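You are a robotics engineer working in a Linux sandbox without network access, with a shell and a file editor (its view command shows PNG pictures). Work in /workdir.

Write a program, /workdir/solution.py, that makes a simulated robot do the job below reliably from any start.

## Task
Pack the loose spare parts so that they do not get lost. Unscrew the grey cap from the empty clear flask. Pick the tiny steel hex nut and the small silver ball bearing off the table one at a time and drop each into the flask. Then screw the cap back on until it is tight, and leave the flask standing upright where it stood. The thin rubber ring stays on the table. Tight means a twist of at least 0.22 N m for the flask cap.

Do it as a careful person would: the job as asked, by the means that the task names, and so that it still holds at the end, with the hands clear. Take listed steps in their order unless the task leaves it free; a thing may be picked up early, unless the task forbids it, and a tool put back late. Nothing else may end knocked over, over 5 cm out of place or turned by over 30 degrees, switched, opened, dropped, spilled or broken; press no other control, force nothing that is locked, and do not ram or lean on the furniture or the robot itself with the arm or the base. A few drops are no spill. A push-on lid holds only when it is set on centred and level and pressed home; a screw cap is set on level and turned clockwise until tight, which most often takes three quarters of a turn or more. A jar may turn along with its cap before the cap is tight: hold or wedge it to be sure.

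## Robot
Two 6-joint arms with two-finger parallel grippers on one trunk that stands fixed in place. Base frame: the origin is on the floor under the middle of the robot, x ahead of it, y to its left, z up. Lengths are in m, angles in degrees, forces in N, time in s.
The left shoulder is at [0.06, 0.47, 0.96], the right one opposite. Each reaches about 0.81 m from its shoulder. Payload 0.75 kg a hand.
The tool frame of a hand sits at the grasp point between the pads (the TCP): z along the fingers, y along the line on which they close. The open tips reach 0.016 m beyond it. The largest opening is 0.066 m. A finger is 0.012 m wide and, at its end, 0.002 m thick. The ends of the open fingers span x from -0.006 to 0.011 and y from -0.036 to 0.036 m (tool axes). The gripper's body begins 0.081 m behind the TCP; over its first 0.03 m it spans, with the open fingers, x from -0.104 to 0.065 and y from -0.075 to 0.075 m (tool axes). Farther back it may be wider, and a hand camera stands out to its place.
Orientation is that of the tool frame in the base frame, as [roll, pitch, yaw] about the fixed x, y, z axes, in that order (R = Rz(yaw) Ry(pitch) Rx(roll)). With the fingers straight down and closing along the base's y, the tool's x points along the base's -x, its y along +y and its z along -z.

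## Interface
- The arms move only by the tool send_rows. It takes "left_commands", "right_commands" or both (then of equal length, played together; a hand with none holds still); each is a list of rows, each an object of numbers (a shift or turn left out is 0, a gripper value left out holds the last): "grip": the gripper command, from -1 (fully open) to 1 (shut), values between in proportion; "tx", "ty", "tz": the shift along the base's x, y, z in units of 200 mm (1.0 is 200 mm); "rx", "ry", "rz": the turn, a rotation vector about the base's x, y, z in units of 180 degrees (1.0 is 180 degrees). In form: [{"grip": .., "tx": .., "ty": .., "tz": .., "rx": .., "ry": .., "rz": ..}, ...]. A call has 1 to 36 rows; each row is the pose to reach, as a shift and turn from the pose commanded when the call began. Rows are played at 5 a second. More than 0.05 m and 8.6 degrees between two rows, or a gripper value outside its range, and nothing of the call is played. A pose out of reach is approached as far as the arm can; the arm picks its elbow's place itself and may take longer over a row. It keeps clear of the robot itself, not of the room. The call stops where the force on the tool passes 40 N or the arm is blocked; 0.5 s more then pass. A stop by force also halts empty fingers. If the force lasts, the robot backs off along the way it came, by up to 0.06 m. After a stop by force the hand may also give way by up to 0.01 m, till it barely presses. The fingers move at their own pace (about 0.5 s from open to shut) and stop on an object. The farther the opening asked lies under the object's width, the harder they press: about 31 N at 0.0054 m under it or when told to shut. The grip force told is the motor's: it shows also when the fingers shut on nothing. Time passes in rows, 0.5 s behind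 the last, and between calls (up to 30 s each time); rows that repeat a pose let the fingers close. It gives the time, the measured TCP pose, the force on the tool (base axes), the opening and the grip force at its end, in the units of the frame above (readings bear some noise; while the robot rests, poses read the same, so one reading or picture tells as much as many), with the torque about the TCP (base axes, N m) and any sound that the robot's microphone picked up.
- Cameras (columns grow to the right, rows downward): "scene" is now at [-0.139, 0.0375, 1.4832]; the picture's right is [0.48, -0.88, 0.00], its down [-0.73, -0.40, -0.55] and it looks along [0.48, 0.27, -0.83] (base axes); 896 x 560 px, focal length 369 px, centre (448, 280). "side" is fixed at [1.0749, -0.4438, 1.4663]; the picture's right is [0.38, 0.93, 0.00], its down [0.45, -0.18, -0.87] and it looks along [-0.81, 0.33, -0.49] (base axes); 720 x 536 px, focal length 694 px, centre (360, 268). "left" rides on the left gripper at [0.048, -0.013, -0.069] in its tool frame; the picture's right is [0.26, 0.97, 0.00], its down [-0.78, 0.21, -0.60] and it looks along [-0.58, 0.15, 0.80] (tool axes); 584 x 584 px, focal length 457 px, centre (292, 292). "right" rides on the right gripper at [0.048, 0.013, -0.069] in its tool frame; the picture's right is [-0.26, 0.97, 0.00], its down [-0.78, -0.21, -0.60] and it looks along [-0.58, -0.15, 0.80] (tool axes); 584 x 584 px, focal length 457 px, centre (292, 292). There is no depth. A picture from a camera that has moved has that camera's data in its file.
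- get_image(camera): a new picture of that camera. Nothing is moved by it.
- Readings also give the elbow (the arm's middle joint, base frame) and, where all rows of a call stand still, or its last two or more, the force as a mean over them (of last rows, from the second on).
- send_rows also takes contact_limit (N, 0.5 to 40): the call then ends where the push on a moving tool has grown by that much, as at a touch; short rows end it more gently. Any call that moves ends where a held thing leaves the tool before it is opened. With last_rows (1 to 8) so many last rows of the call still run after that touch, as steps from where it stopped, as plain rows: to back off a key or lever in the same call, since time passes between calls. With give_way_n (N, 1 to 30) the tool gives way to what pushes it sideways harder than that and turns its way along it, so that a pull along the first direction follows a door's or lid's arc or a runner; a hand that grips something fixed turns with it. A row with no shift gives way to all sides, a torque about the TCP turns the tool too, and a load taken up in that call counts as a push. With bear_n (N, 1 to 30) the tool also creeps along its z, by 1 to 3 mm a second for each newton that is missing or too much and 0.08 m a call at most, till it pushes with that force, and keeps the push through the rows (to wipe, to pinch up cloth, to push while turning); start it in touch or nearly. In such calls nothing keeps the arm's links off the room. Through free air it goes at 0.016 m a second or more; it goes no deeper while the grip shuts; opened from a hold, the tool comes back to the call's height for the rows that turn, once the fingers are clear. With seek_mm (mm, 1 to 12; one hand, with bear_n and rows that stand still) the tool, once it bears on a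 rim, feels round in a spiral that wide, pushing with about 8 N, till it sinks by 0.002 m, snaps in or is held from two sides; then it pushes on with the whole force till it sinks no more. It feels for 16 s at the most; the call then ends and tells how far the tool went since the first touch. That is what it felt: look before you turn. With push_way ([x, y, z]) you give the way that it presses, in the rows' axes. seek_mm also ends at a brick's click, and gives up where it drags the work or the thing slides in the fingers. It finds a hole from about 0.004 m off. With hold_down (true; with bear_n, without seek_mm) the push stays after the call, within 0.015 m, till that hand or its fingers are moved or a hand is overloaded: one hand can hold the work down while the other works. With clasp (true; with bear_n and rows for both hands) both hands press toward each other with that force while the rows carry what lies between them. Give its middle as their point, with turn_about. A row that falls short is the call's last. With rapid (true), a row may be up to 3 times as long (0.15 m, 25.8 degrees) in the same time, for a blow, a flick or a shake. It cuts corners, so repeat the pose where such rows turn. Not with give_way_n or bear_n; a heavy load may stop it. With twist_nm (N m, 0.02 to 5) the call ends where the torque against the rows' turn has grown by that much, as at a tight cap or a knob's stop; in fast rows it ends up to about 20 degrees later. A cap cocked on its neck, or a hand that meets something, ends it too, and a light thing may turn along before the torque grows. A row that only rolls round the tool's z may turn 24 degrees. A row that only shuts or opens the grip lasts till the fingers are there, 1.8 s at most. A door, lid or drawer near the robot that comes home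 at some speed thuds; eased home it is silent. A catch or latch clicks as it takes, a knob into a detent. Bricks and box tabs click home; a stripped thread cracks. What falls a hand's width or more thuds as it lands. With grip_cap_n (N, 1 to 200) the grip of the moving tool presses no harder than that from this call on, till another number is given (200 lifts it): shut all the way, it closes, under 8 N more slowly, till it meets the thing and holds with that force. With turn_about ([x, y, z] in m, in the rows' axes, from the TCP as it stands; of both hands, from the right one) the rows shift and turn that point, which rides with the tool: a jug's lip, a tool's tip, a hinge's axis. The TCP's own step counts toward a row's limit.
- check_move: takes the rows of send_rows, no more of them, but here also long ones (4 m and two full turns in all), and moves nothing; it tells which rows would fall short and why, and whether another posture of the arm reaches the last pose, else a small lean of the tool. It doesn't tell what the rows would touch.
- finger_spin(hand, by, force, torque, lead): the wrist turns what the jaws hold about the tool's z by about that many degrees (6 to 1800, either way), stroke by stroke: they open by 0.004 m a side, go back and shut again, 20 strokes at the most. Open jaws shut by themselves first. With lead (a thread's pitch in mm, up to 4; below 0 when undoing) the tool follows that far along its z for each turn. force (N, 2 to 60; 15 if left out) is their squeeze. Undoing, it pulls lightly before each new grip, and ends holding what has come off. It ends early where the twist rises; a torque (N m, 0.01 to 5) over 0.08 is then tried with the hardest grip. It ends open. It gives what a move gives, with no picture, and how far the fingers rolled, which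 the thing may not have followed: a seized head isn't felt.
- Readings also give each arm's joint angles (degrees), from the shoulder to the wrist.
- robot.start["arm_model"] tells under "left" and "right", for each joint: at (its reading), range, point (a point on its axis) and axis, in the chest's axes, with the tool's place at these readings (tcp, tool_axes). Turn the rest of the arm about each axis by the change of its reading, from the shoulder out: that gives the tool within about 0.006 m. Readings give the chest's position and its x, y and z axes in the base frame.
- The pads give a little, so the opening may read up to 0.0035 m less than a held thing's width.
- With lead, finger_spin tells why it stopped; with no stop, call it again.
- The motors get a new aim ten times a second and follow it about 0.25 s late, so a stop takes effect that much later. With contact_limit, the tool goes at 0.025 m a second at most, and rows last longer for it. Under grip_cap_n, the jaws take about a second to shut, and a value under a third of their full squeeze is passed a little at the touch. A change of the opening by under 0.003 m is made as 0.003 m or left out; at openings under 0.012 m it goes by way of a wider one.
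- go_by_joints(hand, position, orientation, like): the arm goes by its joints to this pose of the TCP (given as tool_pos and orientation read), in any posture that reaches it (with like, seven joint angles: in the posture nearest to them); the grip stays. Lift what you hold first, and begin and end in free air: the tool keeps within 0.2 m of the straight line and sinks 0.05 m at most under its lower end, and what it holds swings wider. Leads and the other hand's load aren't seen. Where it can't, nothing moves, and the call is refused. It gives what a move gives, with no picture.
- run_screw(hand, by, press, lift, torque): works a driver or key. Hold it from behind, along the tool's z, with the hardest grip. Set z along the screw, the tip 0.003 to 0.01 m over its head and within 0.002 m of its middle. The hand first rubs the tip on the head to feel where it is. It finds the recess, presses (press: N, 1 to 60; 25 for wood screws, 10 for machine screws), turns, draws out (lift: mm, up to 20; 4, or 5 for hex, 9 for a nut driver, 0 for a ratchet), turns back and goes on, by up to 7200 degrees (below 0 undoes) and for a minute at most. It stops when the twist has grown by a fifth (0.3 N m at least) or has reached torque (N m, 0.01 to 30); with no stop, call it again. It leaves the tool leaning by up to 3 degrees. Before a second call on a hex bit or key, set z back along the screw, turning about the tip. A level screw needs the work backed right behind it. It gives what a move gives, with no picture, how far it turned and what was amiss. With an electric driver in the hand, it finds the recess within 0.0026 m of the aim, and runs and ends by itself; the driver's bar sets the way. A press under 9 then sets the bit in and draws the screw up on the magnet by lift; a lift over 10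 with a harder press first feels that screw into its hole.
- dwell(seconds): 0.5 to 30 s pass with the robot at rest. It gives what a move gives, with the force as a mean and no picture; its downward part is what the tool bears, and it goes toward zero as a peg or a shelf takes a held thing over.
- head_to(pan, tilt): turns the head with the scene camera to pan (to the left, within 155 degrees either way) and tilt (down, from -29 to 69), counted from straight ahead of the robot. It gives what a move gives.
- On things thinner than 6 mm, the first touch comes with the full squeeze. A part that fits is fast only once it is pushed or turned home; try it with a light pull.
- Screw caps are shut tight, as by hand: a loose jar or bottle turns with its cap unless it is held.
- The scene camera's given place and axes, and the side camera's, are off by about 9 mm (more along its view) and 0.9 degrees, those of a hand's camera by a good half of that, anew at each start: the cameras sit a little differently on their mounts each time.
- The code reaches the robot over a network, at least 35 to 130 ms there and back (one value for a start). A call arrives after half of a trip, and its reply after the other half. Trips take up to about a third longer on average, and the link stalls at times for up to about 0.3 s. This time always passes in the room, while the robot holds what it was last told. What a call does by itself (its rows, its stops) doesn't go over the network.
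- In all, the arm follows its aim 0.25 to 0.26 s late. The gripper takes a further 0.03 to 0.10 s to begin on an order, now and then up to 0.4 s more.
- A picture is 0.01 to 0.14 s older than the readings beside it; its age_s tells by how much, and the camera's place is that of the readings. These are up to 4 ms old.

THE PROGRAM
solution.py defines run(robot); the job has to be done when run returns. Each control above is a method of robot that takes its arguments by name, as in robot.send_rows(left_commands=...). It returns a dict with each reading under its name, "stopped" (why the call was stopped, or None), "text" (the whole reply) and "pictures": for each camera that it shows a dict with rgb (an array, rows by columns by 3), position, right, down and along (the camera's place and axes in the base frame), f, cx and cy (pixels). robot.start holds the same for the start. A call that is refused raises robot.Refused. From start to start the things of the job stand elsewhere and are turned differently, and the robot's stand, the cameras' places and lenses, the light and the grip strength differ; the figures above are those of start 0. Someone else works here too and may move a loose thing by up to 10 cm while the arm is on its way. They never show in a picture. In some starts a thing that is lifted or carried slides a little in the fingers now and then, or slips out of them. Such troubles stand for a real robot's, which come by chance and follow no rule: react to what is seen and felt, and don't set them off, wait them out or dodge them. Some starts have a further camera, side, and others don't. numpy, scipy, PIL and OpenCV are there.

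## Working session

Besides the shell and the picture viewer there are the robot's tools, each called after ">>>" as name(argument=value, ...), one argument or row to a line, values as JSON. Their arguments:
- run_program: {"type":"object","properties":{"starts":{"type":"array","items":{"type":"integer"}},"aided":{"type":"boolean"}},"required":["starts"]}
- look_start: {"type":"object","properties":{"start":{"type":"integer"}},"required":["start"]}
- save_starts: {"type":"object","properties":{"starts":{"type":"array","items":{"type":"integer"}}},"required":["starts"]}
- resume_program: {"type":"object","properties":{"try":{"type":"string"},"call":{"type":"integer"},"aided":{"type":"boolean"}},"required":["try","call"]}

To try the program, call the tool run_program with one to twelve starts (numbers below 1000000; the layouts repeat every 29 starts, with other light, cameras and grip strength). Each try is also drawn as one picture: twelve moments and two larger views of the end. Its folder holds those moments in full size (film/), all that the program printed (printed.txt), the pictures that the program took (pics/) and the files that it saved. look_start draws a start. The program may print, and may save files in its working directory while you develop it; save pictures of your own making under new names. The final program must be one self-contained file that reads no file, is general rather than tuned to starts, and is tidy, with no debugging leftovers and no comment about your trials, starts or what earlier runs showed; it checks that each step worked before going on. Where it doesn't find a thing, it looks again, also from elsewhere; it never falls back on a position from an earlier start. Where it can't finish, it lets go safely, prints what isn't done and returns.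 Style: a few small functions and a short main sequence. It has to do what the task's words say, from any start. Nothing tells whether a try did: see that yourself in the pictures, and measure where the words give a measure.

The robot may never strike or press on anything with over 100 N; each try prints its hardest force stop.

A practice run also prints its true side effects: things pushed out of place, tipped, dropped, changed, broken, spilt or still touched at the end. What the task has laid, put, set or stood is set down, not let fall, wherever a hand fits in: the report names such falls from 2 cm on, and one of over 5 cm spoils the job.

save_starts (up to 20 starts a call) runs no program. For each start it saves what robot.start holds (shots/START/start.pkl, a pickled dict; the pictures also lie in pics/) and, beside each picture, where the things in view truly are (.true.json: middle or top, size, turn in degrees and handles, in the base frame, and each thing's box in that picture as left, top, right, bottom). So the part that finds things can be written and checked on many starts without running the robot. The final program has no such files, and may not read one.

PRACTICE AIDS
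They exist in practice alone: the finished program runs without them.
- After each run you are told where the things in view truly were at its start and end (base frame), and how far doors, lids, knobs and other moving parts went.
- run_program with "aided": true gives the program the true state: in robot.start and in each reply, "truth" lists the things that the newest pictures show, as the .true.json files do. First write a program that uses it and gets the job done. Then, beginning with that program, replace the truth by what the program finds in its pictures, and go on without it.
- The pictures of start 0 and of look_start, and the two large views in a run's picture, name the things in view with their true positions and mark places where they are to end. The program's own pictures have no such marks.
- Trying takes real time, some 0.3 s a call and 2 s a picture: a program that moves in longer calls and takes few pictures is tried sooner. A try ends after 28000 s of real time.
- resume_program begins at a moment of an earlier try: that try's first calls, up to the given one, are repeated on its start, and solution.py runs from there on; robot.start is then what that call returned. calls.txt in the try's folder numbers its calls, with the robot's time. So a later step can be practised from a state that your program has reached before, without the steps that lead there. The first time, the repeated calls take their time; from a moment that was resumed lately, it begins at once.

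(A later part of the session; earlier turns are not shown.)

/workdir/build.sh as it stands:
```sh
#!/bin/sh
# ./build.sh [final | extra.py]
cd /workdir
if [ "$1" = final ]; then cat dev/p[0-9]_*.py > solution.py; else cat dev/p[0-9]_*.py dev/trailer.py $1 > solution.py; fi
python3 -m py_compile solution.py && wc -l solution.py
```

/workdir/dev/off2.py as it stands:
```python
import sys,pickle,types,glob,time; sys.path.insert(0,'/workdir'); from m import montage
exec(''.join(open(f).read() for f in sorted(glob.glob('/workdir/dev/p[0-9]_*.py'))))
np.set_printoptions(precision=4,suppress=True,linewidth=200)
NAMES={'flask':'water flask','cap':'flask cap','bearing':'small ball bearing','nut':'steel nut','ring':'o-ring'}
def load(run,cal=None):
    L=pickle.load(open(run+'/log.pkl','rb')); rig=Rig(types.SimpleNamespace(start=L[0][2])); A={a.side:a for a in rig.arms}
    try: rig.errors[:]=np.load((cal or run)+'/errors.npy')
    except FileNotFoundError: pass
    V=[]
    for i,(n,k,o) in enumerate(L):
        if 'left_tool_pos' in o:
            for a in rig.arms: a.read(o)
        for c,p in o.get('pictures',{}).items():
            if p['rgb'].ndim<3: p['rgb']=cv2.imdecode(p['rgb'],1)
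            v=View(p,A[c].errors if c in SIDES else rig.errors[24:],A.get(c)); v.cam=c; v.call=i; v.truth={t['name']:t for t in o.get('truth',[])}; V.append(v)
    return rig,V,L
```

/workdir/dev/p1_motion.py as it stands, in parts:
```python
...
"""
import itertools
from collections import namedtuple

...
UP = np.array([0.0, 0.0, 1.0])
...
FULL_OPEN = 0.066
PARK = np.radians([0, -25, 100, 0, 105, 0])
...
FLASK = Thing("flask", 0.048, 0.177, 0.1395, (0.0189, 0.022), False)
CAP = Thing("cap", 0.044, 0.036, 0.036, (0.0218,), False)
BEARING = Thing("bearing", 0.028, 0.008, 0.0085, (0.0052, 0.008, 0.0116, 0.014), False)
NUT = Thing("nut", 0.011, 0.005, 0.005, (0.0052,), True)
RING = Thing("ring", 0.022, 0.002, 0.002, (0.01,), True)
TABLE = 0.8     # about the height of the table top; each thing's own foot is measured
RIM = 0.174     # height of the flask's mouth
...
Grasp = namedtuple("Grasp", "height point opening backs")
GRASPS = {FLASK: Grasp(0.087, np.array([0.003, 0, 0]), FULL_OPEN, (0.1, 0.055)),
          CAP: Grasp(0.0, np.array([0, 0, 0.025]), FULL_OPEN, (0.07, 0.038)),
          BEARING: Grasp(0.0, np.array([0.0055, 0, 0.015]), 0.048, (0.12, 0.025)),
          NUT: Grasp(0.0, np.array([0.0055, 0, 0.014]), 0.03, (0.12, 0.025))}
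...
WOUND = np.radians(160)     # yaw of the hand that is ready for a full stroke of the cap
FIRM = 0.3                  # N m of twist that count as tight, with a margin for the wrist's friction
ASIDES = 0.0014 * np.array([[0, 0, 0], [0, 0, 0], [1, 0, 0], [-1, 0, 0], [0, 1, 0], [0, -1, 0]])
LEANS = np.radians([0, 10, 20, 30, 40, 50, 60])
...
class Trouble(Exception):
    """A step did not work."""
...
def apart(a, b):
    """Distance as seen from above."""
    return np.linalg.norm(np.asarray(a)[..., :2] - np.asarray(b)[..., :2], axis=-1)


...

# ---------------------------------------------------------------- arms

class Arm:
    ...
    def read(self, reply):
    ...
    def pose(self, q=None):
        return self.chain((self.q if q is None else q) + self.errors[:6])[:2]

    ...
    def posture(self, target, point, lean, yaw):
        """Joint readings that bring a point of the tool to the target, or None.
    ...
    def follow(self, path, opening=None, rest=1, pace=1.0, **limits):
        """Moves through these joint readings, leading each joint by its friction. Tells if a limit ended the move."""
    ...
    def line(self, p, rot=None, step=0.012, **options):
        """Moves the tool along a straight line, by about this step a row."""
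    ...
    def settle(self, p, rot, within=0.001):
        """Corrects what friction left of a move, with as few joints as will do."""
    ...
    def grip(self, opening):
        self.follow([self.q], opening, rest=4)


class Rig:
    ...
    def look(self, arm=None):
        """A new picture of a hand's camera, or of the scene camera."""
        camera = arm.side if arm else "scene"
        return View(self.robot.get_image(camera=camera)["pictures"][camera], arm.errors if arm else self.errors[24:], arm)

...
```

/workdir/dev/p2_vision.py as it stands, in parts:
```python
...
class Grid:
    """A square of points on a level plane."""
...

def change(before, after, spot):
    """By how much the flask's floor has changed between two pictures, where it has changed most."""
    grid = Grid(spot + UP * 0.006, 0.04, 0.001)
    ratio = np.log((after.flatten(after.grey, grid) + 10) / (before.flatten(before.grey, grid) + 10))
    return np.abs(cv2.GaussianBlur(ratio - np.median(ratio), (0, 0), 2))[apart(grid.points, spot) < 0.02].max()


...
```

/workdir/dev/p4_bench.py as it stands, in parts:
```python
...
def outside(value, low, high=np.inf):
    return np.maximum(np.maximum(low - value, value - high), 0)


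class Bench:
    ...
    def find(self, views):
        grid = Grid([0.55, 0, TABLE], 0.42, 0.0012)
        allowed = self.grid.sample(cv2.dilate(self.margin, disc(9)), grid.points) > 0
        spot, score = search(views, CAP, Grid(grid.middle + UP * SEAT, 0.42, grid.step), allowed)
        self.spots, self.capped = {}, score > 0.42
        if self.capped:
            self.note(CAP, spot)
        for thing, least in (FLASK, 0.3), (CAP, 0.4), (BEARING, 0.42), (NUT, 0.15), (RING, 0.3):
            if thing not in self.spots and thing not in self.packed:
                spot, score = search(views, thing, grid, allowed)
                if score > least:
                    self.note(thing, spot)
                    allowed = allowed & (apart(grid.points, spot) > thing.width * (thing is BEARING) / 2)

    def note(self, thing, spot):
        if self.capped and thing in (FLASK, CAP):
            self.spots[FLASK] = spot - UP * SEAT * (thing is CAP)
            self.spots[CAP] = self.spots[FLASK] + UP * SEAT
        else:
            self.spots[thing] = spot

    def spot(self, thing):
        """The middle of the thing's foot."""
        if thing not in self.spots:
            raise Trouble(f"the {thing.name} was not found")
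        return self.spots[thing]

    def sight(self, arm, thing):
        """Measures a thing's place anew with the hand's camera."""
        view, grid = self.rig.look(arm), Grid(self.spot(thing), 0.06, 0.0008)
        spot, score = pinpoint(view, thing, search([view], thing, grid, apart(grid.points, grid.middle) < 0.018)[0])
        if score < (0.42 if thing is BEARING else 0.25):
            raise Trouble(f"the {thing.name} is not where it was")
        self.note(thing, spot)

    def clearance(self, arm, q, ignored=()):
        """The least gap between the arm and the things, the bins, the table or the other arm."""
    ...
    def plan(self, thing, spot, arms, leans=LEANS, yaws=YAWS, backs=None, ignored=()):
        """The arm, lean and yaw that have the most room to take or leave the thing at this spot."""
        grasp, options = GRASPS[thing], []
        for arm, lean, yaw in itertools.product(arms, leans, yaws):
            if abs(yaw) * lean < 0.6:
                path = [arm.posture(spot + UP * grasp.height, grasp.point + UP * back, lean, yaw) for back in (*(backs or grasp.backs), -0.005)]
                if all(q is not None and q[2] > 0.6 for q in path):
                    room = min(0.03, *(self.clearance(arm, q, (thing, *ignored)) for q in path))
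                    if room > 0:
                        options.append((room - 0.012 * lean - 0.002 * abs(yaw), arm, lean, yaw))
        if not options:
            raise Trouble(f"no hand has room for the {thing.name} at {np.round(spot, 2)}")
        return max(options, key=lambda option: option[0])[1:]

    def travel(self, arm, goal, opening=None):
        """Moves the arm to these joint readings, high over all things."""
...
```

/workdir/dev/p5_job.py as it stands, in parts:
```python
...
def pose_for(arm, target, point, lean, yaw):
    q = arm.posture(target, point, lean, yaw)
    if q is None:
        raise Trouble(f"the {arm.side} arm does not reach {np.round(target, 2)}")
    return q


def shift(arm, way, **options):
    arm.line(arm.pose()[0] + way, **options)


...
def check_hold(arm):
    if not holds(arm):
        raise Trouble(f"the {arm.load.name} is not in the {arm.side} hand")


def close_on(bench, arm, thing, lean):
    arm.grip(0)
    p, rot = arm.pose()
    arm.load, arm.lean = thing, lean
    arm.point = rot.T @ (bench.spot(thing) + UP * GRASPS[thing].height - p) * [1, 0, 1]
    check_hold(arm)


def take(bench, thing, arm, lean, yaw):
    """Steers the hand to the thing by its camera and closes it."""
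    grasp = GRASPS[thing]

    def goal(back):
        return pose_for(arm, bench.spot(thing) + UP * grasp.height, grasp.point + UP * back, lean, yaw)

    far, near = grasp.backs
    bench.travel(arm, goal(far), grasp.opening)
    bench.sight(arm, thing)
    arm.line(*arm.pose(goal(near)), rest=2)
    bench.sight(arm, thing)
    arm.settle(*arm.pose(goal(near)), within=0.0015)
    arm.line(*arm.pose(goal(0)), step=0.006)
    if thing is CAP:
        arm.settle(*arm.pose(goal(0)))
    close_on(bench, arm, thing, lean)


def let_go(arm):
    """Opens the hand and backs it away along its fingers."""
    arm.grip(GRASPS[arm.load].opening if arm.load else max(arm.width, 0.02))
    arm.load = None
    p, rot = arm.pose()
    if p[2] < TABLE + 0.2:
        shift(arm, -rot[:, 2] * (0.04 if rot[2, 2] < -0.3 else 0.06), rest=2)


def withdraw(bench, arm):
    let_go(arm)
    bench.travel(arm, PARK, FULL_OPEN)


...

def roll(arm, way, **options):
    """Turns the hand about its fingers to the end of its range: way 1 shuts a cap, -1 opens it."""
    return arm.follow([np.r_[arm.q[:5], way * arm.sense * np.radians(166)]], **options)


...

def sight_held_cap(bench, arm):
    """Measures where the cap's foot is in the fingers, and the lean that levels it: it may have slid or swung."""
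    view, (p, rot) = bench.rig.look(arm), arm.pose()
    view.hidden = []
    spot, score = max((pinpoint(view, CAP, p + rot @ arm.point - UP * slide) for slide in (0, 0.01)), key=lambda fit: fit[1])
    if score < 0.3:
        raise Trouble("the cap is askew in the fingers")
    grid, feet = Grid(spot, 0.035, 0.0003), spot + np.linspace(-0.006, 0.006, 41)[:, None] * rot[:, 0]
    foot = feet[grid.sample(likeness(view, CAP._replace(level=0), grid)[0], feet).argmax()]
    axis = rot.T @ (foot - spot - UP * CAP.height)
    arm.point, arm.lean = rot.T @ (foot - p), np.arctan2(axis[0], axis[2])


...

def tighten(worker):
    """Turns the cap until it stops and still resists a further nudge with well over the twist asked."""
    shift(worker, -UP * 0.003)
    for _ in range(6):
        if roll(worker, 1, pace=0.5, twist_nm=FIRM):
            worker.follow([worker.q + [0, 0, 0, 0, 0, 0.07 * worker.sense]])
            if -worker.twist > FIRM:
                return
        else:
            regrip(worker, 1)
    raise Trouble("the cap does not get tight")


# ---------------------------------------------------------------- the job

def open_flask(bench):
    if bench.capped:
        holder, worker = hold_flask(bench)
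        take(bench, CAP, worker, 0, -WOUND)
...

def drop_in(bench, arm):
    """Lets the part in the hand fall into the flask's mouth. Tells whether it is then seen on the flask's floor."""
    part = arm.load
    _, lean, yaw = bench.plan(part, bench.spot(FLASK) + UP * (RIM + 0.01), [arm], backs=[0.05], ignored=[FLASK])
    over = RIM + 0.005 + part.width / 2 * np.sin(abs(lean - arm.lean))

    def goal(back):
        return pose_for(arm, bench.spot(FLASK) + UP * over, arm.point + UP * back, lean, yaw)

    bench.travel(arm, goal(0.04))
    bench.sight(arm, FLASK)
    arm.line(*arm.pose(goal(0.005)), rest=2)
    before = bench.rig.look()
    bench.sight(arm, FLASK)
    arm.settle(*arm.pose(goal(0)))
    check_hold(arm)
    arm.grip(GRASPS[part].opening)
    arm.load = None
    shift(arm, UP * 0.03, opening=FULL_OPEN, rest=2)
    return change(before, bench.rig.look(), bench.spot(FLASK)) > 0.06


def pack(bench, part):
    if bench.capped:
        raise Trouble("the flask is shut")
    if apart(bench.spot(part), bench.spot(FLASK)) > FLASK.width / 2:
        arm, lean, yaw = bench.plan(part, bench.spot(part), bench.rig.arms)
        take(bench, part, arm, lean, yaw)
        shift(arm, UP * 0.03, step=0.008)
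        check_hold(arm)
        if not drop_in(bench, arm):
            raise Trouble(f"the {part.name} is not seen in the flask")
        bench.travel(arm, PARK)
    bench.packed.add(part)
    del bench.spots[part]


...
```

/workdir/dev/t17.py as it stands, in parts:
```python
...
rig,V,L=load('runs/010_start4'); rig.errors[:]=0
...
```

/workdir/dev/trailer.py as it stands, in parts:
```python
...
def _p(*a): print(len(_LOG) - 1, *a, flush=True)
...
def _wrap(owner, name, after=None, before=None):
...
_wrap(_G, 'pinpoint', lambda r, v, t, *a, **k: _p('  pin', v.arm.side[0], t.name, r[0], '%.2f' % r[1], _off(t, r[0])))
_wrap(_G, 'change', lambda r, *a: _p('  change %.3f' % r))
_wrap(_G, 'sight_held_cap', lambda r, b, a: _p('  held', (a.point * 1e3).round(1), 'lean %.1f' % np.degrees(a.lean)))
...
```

```bash
cd /workdir && python3 - <<'E'
def sub(f,*pairs):
    s=open(f).read()
    for a,b in zip(pairs[::2],pairs[1::2]):
        assert s.count(a)==1,(f,a,s.count(a)); s=s.replace(a,b)
    open(f,'w').write(s)
open('dev/sub.py','w').write('''def sub(f,*pairs):
    f='/workdir/dev/'+f; s=open(f).read()
    for a,b in zip(pairs[::2],pairs[1::2]):
        assert s.count(a)==1,(f,a,s.count(a)); s=s.replace(a,b)
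    open(f,'w').write(s)
def between(f,a,b,new):
    f='/workdir/dev/'+f; s=open(f).read(); i=s.index(a); j=s.index(b,i) if b else len(s)
    open(f,'w').write(s[:i]+new+s[j:])
''')
exec(open('dev/sub.py').read())
sub('p1_motion.py','Grasp(0.087, np.array([0.003, 0, 0])','Grasp(0.087, np.array([0.0025, 0, 0.004])')
sub('p2_vision.py','def change(before','''def askew(view, spot, closing):
    """Angle from the closing direction to the nearest one across the nut's corners, where the pads hold it best."""
    grid = Grid(spot, 0.015, 0.0003)
    edges = view.edges(grid, NUT.level)[0][apart(grid.points, spot) < 0.0075]
    return np.angle(-np.sum(edges ** 3) / complex(*closing[:2]) ** 6) / 6


def change(before''')
sub('p4_bench.py','score > 0.42\n','score > 0.5\n',
 '(FLASK, 0.3), (CAP, 0.4), (BEARING, 0.42), (NUT, 0.15), (RING, 0.3)','(FLASK, 0.24), (CAP, 0.4), (BEARING, 0.42), (NUT, 0.13), (RING, 0.25)',
 '''is not where it was")
        self.note(thing, spot)
''','''is not where it was")
        self.note(thing, spot)
        return view
''',
 '''                    if room > 0:
                        options.append((room - 0.012 * lean - 0.002 * abs(yaw), arm, lean, yaw))''',
 '''                    stretch = max(outside(q[2], 0.85) for q in path)
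                    if room > 0:
                        options.append((room - 0.012 * lean - 0.002 * abs(yaw) - 0.04 * stretch, arm, lean, yaw))''')
between('p5_job.py','def close_on(','def let_go(','''def close_on(bench, arm, thing, lean):
    for opening in thing.width + 0.003, thing.width - 0.003, 0:
        arm.grip(opening)
    p, rot = arm.pose()
    arm.load, arm.lean = thing, lean
    arm.point = rot.T @ (bench.spot(thing) + UP * GRASPS[thing].height - p) * [1, 0, 1]
    check_hold(arm)


def take(bench, thing, arm, lean, yaw):
    """Steers the hand to the thing by its camera and closes it. Leaning fingers reach a little further."""
    grasp = GRASPS[thing]
    point = grasp.point + 0.004 * np.sin(lean) * np.array([np.cos(lean), 0, -np.sin(lean)])

    def goal(back):
        return pose_for(arm, bench.spot(thing) + UP * grasp.height, point + UP * back, lean, yaw)

    far, near = grasp.backs
    bench.travel(arm, goal(far), grasp.opening)
    view = bench.sight(arm, thing)
    if thing is NUT:
        with contextlib.suppress(Trouble):
            yaw = bench.plan(NUT, bench.spot(NUT), [arm], [lean], [yaw + askew(view, bench.spot(NUT), arm.pose()[1][:, 1])])[2]
    arm.line(*arm.pose(goal(near)), rest=2)
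    bench.sight(arm, thing)
    arm.settle(*arm.pose(goal(near)), within=0.0015)
    arm.line(*arm.pose(goal(0)), step=0.006)
    if thing is CAP:
        arm.settle(*arm.pose(goal(0)))
    close_on(bench, arm, thing, lean)


''')
sub('p1_motion.py','import itertools\n','import contextlib\nimport itertools\n')
between('p5_job.py','def roll(','def sight_held_cap(','''def roll(arm, angle, **options):
    """Turns the hand about its fingers, as far as its range allows: an angle over 0 shuts a cap."""
    end = np.clip(arm.q[5] + angle * arm.sense, -STROKE, STROKE)
    return arm.follow([np.r_[arm.q[:5], end]], **options)


def regrip(arm, way):
    """Takes the cap anew, ready for a full stroke that way."""
    arm.grip(FULL_OPEN)
    roll(arm, -way * 2 * STROKE)
    arm.grip(0)
    check_hold(arm)


def unscrew(holder, worker):
    """Turns the cap until it comes up without the flask."""
    roll(worker, -0.7, pace=0.5)
    if worker.twist > FIRM:
        raise Trouble("the flask turns along with its cap")
    for _ in range(4):
        roll(worker, -2 * STROKE, pace=0.8)
        low, held = worker.pose()[0], holder.pose()[0]
        shift(worker, UP * 0.018, step=0.004)
        if worker.pose()[0][2] > low[2] + 0.011 and holder.pose()[0][2] < held[2] + 0.002:
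            return
        worker.line(low)
        regrip(worker, -1)
    raise Trouble("the cap does not come off")


''')
between('p5_job.py','def tighten(','# ------','''def tighten(worker):
    """Turns the cap briskly until it resists, then in nudges until it resists firmly."""
    shift(worker, -UP * 0.003)
    resists, firm = False, 0
    for _ in range(50):
        if worker.q[5] * worker.sense > STROKE - 0.05:
            regrip(worker, 1)
        if resists:
            roll(worker, 0.05)
            resists, firm = -worker.twist > 0.08, firm + 1 if -worker.twist > FIRM else 0
            if firm == 3 or -worker.twist > 1.5 * FIRM:
                return
        else:
            resists = roll(worker, 0.9, pace=0.5, twist_nm=0.2) or -worker.twist > 0.13
    raise Trouble("the cap does not get tight")


''')
between('p5_job.py','def drop_in(','def pack(','''def drop_in(bench, arm):
    """Lets the part in the hand fall into the flask's mouth. Tells whether it is then seen on the flask's floor."""
    part = arm.load
    _, lean, yaw = bench.plan(part, bench.spot(FLASK) + UP * (RIM + 0.02), [arm], LEANS[:-1], backs=[0.06], ignored=[FLASK])
    over = RIM + 0.005 + part.width / 2 * np.sin(abs(lean - arm.lean))

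    def goal(height, back=0):
        return pose_for(arm, bench.spot(FLASK) + UP * height, arm.point + UP * back, lean, yaw)

    bench.travel(arm, goal(FLASK.level, 0.11))
    bench.sight(arm, FLASK)
    arm.line(*arm.pose(goal(FLASK.level, 0.08)), rest=2)
    before = bench.rig.look()
    bench.sight(arm, FLASK)
    arm.line(*arm.pose(goal(over + 0.006)))
    arm.settle(*arm.pose(goal(over)))
    check_hold(arm)
    let_go(arm)
    return change(before, bench.rig.look(), bench.spot(FLASK)) > 0.1


''')
sub('p5_job.py','''        bench.travel(arm, PARK)
    bench.packed''','''        bench.travel(arm, PARK, FULL_OPEN)
    bench.packed''')
sub('p1_motion.py','FIRM = 0.3 ','STROKE = np.radians(166)    # the wrist turns this far to either side\nFIRM = 0.3 ')
sub('trailer.py',"_wrap(_G, 'change'","_wrap(_G, 'askew', lambda r, *a: _p('  askew %.0f' % np.degrees(r)))\n_wrap(_G, 'change'")
E
cat dev/t17.py; grep -n "def let_go" -A9 dev/p5_job.py
```

```text
from off2 import *
import json
rig,V,L=load('runs/010_start4'); rig.errors[:]=0
for a in rig.arms: a.q=PARK
for s in range(29):
    T={}
    for f in glob.glob(f'shots/{s}/pics/*.true.json'): T.update({t['name']:t for t in json.load(open(f))['things']})
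    b=Bench(rig); P=b.grid.points
    bins=[t for k,t in T.items() if 'bin' in k]
    F=np.array(T['water flask']['centre'])
    bx,by=(bins[0]['centre'][:2] if bins else (.8,.25)); front=bx-.55
    bare=np.uint8((P[...,0]>front)&(P[...,0]<front+.7)&(abs(P[...,1]-(by-.2))<.44)&~((P[...,0]>bx-.12)&(P[...,1]>by-.09)))
    b.margin,b.stored=(cv2.distanceTransform(m,cv2.DIST_L2,5)*.005 for m in(bare,bare|(P[...,0]<front+.2)))
    for th in FLASK,BEARING,NUT,RING:
        if NAMES[th.name] in T: b.note(th,np.r_[T[NAMES[th.name]]['centre'][:2],.8])
    h,place=b.station(); w=rig.other(h); out=[s,F[:2],h.side[0],'d %.2f'%apart(F,h.shoulder),place[:2],'carry %.2f dh %.2f dw %.2f'%(apart(F,place),apart(place,h.shoulder),apart(place,w.shoulder))]
    b.note(FLASK,place); b.capped=False; q=h.q; h.q=h.posture(place+UP*.087,np.zeros(3),SIDEWAYS,0); w.q=w.posture(place+UP*.2,np.zeros(3),0,0); c=b.free_place(CAP,w); b.note(CAP,c)
    try:
        r=b.plan(CAP,c,[w],[0]); out+=['cap',c[:2],np.degrees(r[2]).round()]; h.q=w.q=PARK
        for th in NUT,BEARING:
            if th not in b.spots: continue
            a,l,y=b.plan(th,b.spots[th],rig.arms); _,l2,y2=b.plan(th,place+UP*.184,[a],backs=[.05],ignored=[FLASK])
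            out+=[th.name[0],a.side[0],np.degrees([l,y,l2,y2]).round(),'%.3f'%b.clearance(a,a.posture(b.spots[th],GRASPS[th].point,l,y),[th])]
    except Trouble as e: out.append(e)
    h.q=w.q=PARK; print(*out,flush=True)
57:def let_go(arm):
58-    """Opens the hand and backs it away along its fingers."""
59-    arm.grip(GRASPS[arm.load].opening if arm.load else max(arm.width, 0.02))
60-    arm.load = None
61-    p, rot = arm.pose()
62-    if p[2] < TABLE + 0.2:
63-        shift(arm, -rot[:, 2] * (0.04 if rot[2, 2] < -0.3 else 0.06), rest=2)
64-
65-
66-def withdraw(bench, arm):
```

```bash
cd /workdir && python3 - <<'E'
exec(open('dev/sub.py').read())
sub('p5_job.py','''    if p[2] < TABLE + 0.2:
        shift(arm, -rot[:, 2] * (0.04 if rot[2, 2] < -0.3 else 0.06), rest=2)''','''    if p[2] < TABLE + 0.22:
        with contextlib.suppress(Trouble):
            shift(arm, -rot[:, 2] * (0.04 if rot[2, 2] < -0.3 else 0.06), rest=2)''','over = RIM + 0.005 +','over = RIM + 0.007 +')
sub('t17.py',"_,l2,y2=b.plan(th,place+UP*.184,[a],backs=[.05],ignored=[FLASK])","_,l2,y2=b.plan(th,place+UP*.194,[a],LEANS[:-1],backs=[.06],ignored=[FLASK]); el=[a.posture(p,GRASPS[th].point+UP*k,*z) for p,k,z in((b.spots[th],0,(l,y)),(place+UP*.19,0,(l2,y2)),(place+UP*.14,.11,(l2,y2)))]",
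"'%.3f'%b.clearance","[None if q is None else int(np.degrees(q[2])) for q in el],'%.3f'%b.clearance")
E
PYTHONPATH=dev python3 dev/t17.py | cut -c1-260; ./build.sh
```

```text
1005 solution.pyTraceback (most recent call last):
  File "/workdir/dev/t17.py", line 1, in <module>
    from off2 import *
  File "/workdir/dev/off2.py", line 1, in <module>
    import sys,pickle,types,glob,time; sys.path.insert(0,'/workdir'); from m import montage
                                                                      ^^^^^^^^^^^^^^^^^^^^^
  File "/workdir/m.py", line 1, in <module>
    import sys,cv2,numpy as np
ModuleNotFoundError: No module named 'cv2'
```

```bash
cd /workdir && python3 dev/t17.py | cut -c1-260
```

```text
0 [0.466 0.112] r d 0.71 [0.36 0.11] carry 0.11 dh 0.65 dw 0.47 cap [0.505 0.37 ] 0.0 n l [30.  0.  0.  0.] [51, 67, 54] 0.046 b l [0. 0. 0. 0.] [104, 67, 54] 0.032
1 [ 0.361 -0.082] l d 0.63 [ 0.35 -0.1 ] carry 0.02 dh 0.64 dw 0.47 cap [ 0.355 -0.285] 0.0 n r [0. 0. 0. 0.] [76, 67, 53] 0.047 b l [ 0.  0. 40.  0.] [67, 63, 82] 0.075
2 [0.486 0.02 ] r d 0.65 [0.32 0.08] carry 0.18 dh 0.61 dw 0.47 cap [0.37  0.335] 0.0 n r [30.  0. 30.  0.] [57, 60, 72] 0.050 b l [0. 0. 0. 0.] [88, 67, 54] 0.033
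3 [0.305 0.009] l d 0.52 [ 0.32 -0.08] carry 0.09 dh 0.61 dw 0.47 cap [ 0.32 -0.32] 0.0 n r [  0. -30.   0.   0.] [95, 67, 54] 0.043 b l [ 0.  0. 30.  0.] [94, 60, 72] 0.061
4 [0.263 0.017] r d 0.53 [0.32 0.08] carry 0.08 dh 0.61 dw 0.47 cap [0.435 0.205] 0.0 n r [ 0.  0. 30.  0.] [98, 60, 72] 0.074 b l [ 0. 30.  0.  0.] [125, 67, 54] 0.057
5 [ 0.604 -0.107] r d 0.65 [0.37 0.12] carry 0.33 dh 0.67 dw 0.47 cap [0.37 0.28] 0.0 n r [30.  0. 40.  0.] [58, 51, 73] 0.050 b l [10.  0.  0.  0.] [62, 68, 54] 0.039
6 [0.421 0.093] r d 0.67 [0.355 0.105] carry 0.07 dh 0.65 dw 0.47 cap [0.37  0.345] 0.0 n r [10.  0. 40.  0.] [47, 60, 80] 0.073 b l [0. 0. 0. 0.] [85, 67, 54] 0.035
7 [ 0.488 -0.111] l d 0.72 [ 0.38 -0.13] carry 0.11 dh 0.68 dw 0.47 cap [ 0.41  -0.285] 0.0 n r [10.  0.  0.  0.] [70, 68, 55] 0.071 b l [ 0. 30. 50.  0.] [60, 62, 87] 0.039
8 [0.352 0.183] r d 0.72 [0.34 0.15] carry 0.04 dh 0.68 dw 0.43 cap [0.37  0.325] 0.0 n r [20.  0. 50.  0.] [64, 61, 87] 0.064 b l [0. 0. 0. 0.] [79, 81, 70] 0.050
9 [0.287 0.209] r d 0.72 [0.32  0.155] carry 0.06 dh 0.68 dw 0.41 cap [0.51 0.37] 0.0 n r [10.  0. 50.  0.] [58, 63, 88] 0.073 b l [0. 0. 0. 0.] [117, 86, 75] 0.040
10 [ 0.31  -0.063] l d 0.59 [ 0.32  -0.155] carry 0.09 dh 0.68 dw 0.41 cap [ 0.445 -0.255] 0.0 n r [ 0. 30.  0.  0.] [72, 86, 75] 0.025 b l [10.  0. 50.  0.] [72, 63, 88] 0.052
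11 [ 0.525 -0.066] l d 0.71 [ 0.38 -0.13] carry 0.16 dh 0.68 dw 0.47 cap [ 0.45  -0.275] 0.0 n r [10.  0.  0.  0.] [53, 68, 55] 0.073 b l [20.  0. 50.  0.] [55, 62, 87] 0.065
12 [0.359 0.021] l d 0.54 [ 0.32 -0.08] carry 0.11 dh 0.61 dw 0.47 cap [ 0.42  -0.205] 0.0 n r [20.  0.  0.  0.] [58, 67, 54] 0.036 b l [ 0.  0. 30.  0.] [88, 60, 72] 0.075
13 [ 0.265 -0.089] l d 0.60 [ 0.335 -0.09 ] carry 0.07 dh 0.62 dw 0.47 cap [ 0.445 -0.22 ] 0.0 n r [ 10. -30.   0.   0.] [125, 67, 54] 0.033 b r [0. 0. 0. 0.] [69, 67, 54] 0.043
14 [0.411 0.133] r d 0.70 [0.375 0.13 ] carry 0.04 dh 0.68 dw 0.46 cap [0.37 0.37] 0.0 n r [20.  0. 50.  0.] [62, 62, 88] 0.064 b l [0. 0. 0. 0.] [88, 69, 56] 0.031
15 [0.327 0.024] r d 0.56 [0.32 0.08] carry 0.06 dh 0.61 dw 0.47 cap [0.37  0.305] 0.0 n r [10.  0. 30.  0.] [66, 60, 72] 0.073 b l [0. 0. 0. 0.] [76, 67, 54] 0.073
16 [ 0.337 -0.004] l d 0.55 [ 0.32 -0.08] carry 0.08 dh 0.61 dw 0.47 cap [ 0.37  -0.265] 0.0 n r [  0. -30.   0.   0.] [72, 67, 54] 0.032 b l [ 0. 30. 30.  0.] [89, 60, 72] 0.056
17 [ 0.41  -0.027] l d 0.61 [ 0.335 -0.09 ] carry 0.10 dh 0.62 dw 0.47 cap [ 0.365 -0.275] 0.0 n r [0. 0. 0. 0.] [72, 67, 54] 0.046 b l [ 0.  0. 30.  0.] [111, 53, 66] 0.075
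18 [0.301 0.095] r d 0.61 [0.32  0.095] carry 0.02 dh 0.62 dw 0.46 cap [0.5   0.345] 0.0 n r [20.  0. 30.  0.] [48, 54, 67] 0.064 b l [0. 0. 0. 0.] [111, 72, 59] 0.054
19 [0.45  0.058] r d 0.66 [0.32 0.08] carry 0.13 dh 0.61 dw 0.47 cap [0.48  0.295] 0.0 n r [40.  0. 30.  0.] [62, 60, 72] 0.034 b l [ 0. 60.  0.  0.] [102, 67, 54] 0.028
20 [ 0.515 -0.11 ] l d 0.74 [ 0.38 -0.13] carry 0.14 dh 0.68 dw 0.47 cap [ 0.46 -0.27] 0.0 n r [30.  0.  0.  0.] [57, 68, 55] 0.050 b l [10.  0. 50.  0.] [69, 62, 87] 0.074
21 [0.468 0.218] l d 0.48 [ 0.32 -0.08] carry 0.33 dh 0.61 dw 0.47 cap [ 0.42  -0.205] 0.0 n r [30.  0.  0.  0.] [60, 67, 54] 0.050 b l [ 0.  0. 30.  0.] [106, 60, 72] 0.075
22 [0.521 0.021] r d 0.67 [0.38 0.13] carry 0.18 dh 0.68 dw 0.47 cap [0.38 0.29] 0.0 n r [ 0.  0. 50.  0.] [67, 61, 87] 0.037 b l [10.  0.  0.  0.] [58, 68, 55] 0.037
23 [0.502 0.016] r d 0.66 [0.34  0.095] carry 0.18 dh 0.63 dw 0.47 cap [0.37  0.255] 0.0 n r [30.  0. 30.  0.] [54, 49, 64] 0.050 b l [0. 0. 0. 0.] [62, 68, 54] 0.051
24 [0.413 0.053] l d 0.55 [ 0.32 -0.08] carry 0.16 dh 0.61 dw 0.47 cap [ 0.39  -0.225] 0.0 n r [10.  0.  0.  0.] [64, 67, 54] 0.073 b l [ 0.  0. 30.  0.] [83, 60, 72] 0.075
25 [0.494 0.162] l d 0.53 [ 0.335 -0.09 ] carry 0.30 dh 0.62 dw 0.47 cap [ 0.375 -0.245] 0.0 n r [30.  0.  0.  0.] [55, 67, 54] 0.050 b l [ 0.  0. 30.  0.] [109, 53, 66] 0.075
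26 [ 0.495 -0.039] l d 0.67 [ 0.38 -0.13] carry 0.15 dh 0.68 dw 0.47 cap [ 0.445 -0.275] 0.0 n r [10.  0.  0.  0.] [56, 68, 55] 0.073 b l [ 0.  0. 50.  0.] [81, 62, 87] 0.075
27 [ 0.345 -0.059] l d 0.60 [ 0.355 -0.105] carry 0.05 dh 0.65 dw 0.47 cap [ 0.335 -0.305] 0.0 n r [0. 0. 0. 0.] [85, 67, 54] 0.034 b l [ 0. 60. 40.  0.] [76, 61, 80] 0.034
28 [ 0.428 -0.012] l d 0.61 [ 0.355 -0.105] carry 0.12 dh 0.65 dw 0.47 cap [ 0.395 -0.26 ] 0.0 n r [10.  0.  0.  0.] [53, 67, 54] 0.052 b l [ 0.  0. 40.  0.] [62, 61, 80] 0.075
```

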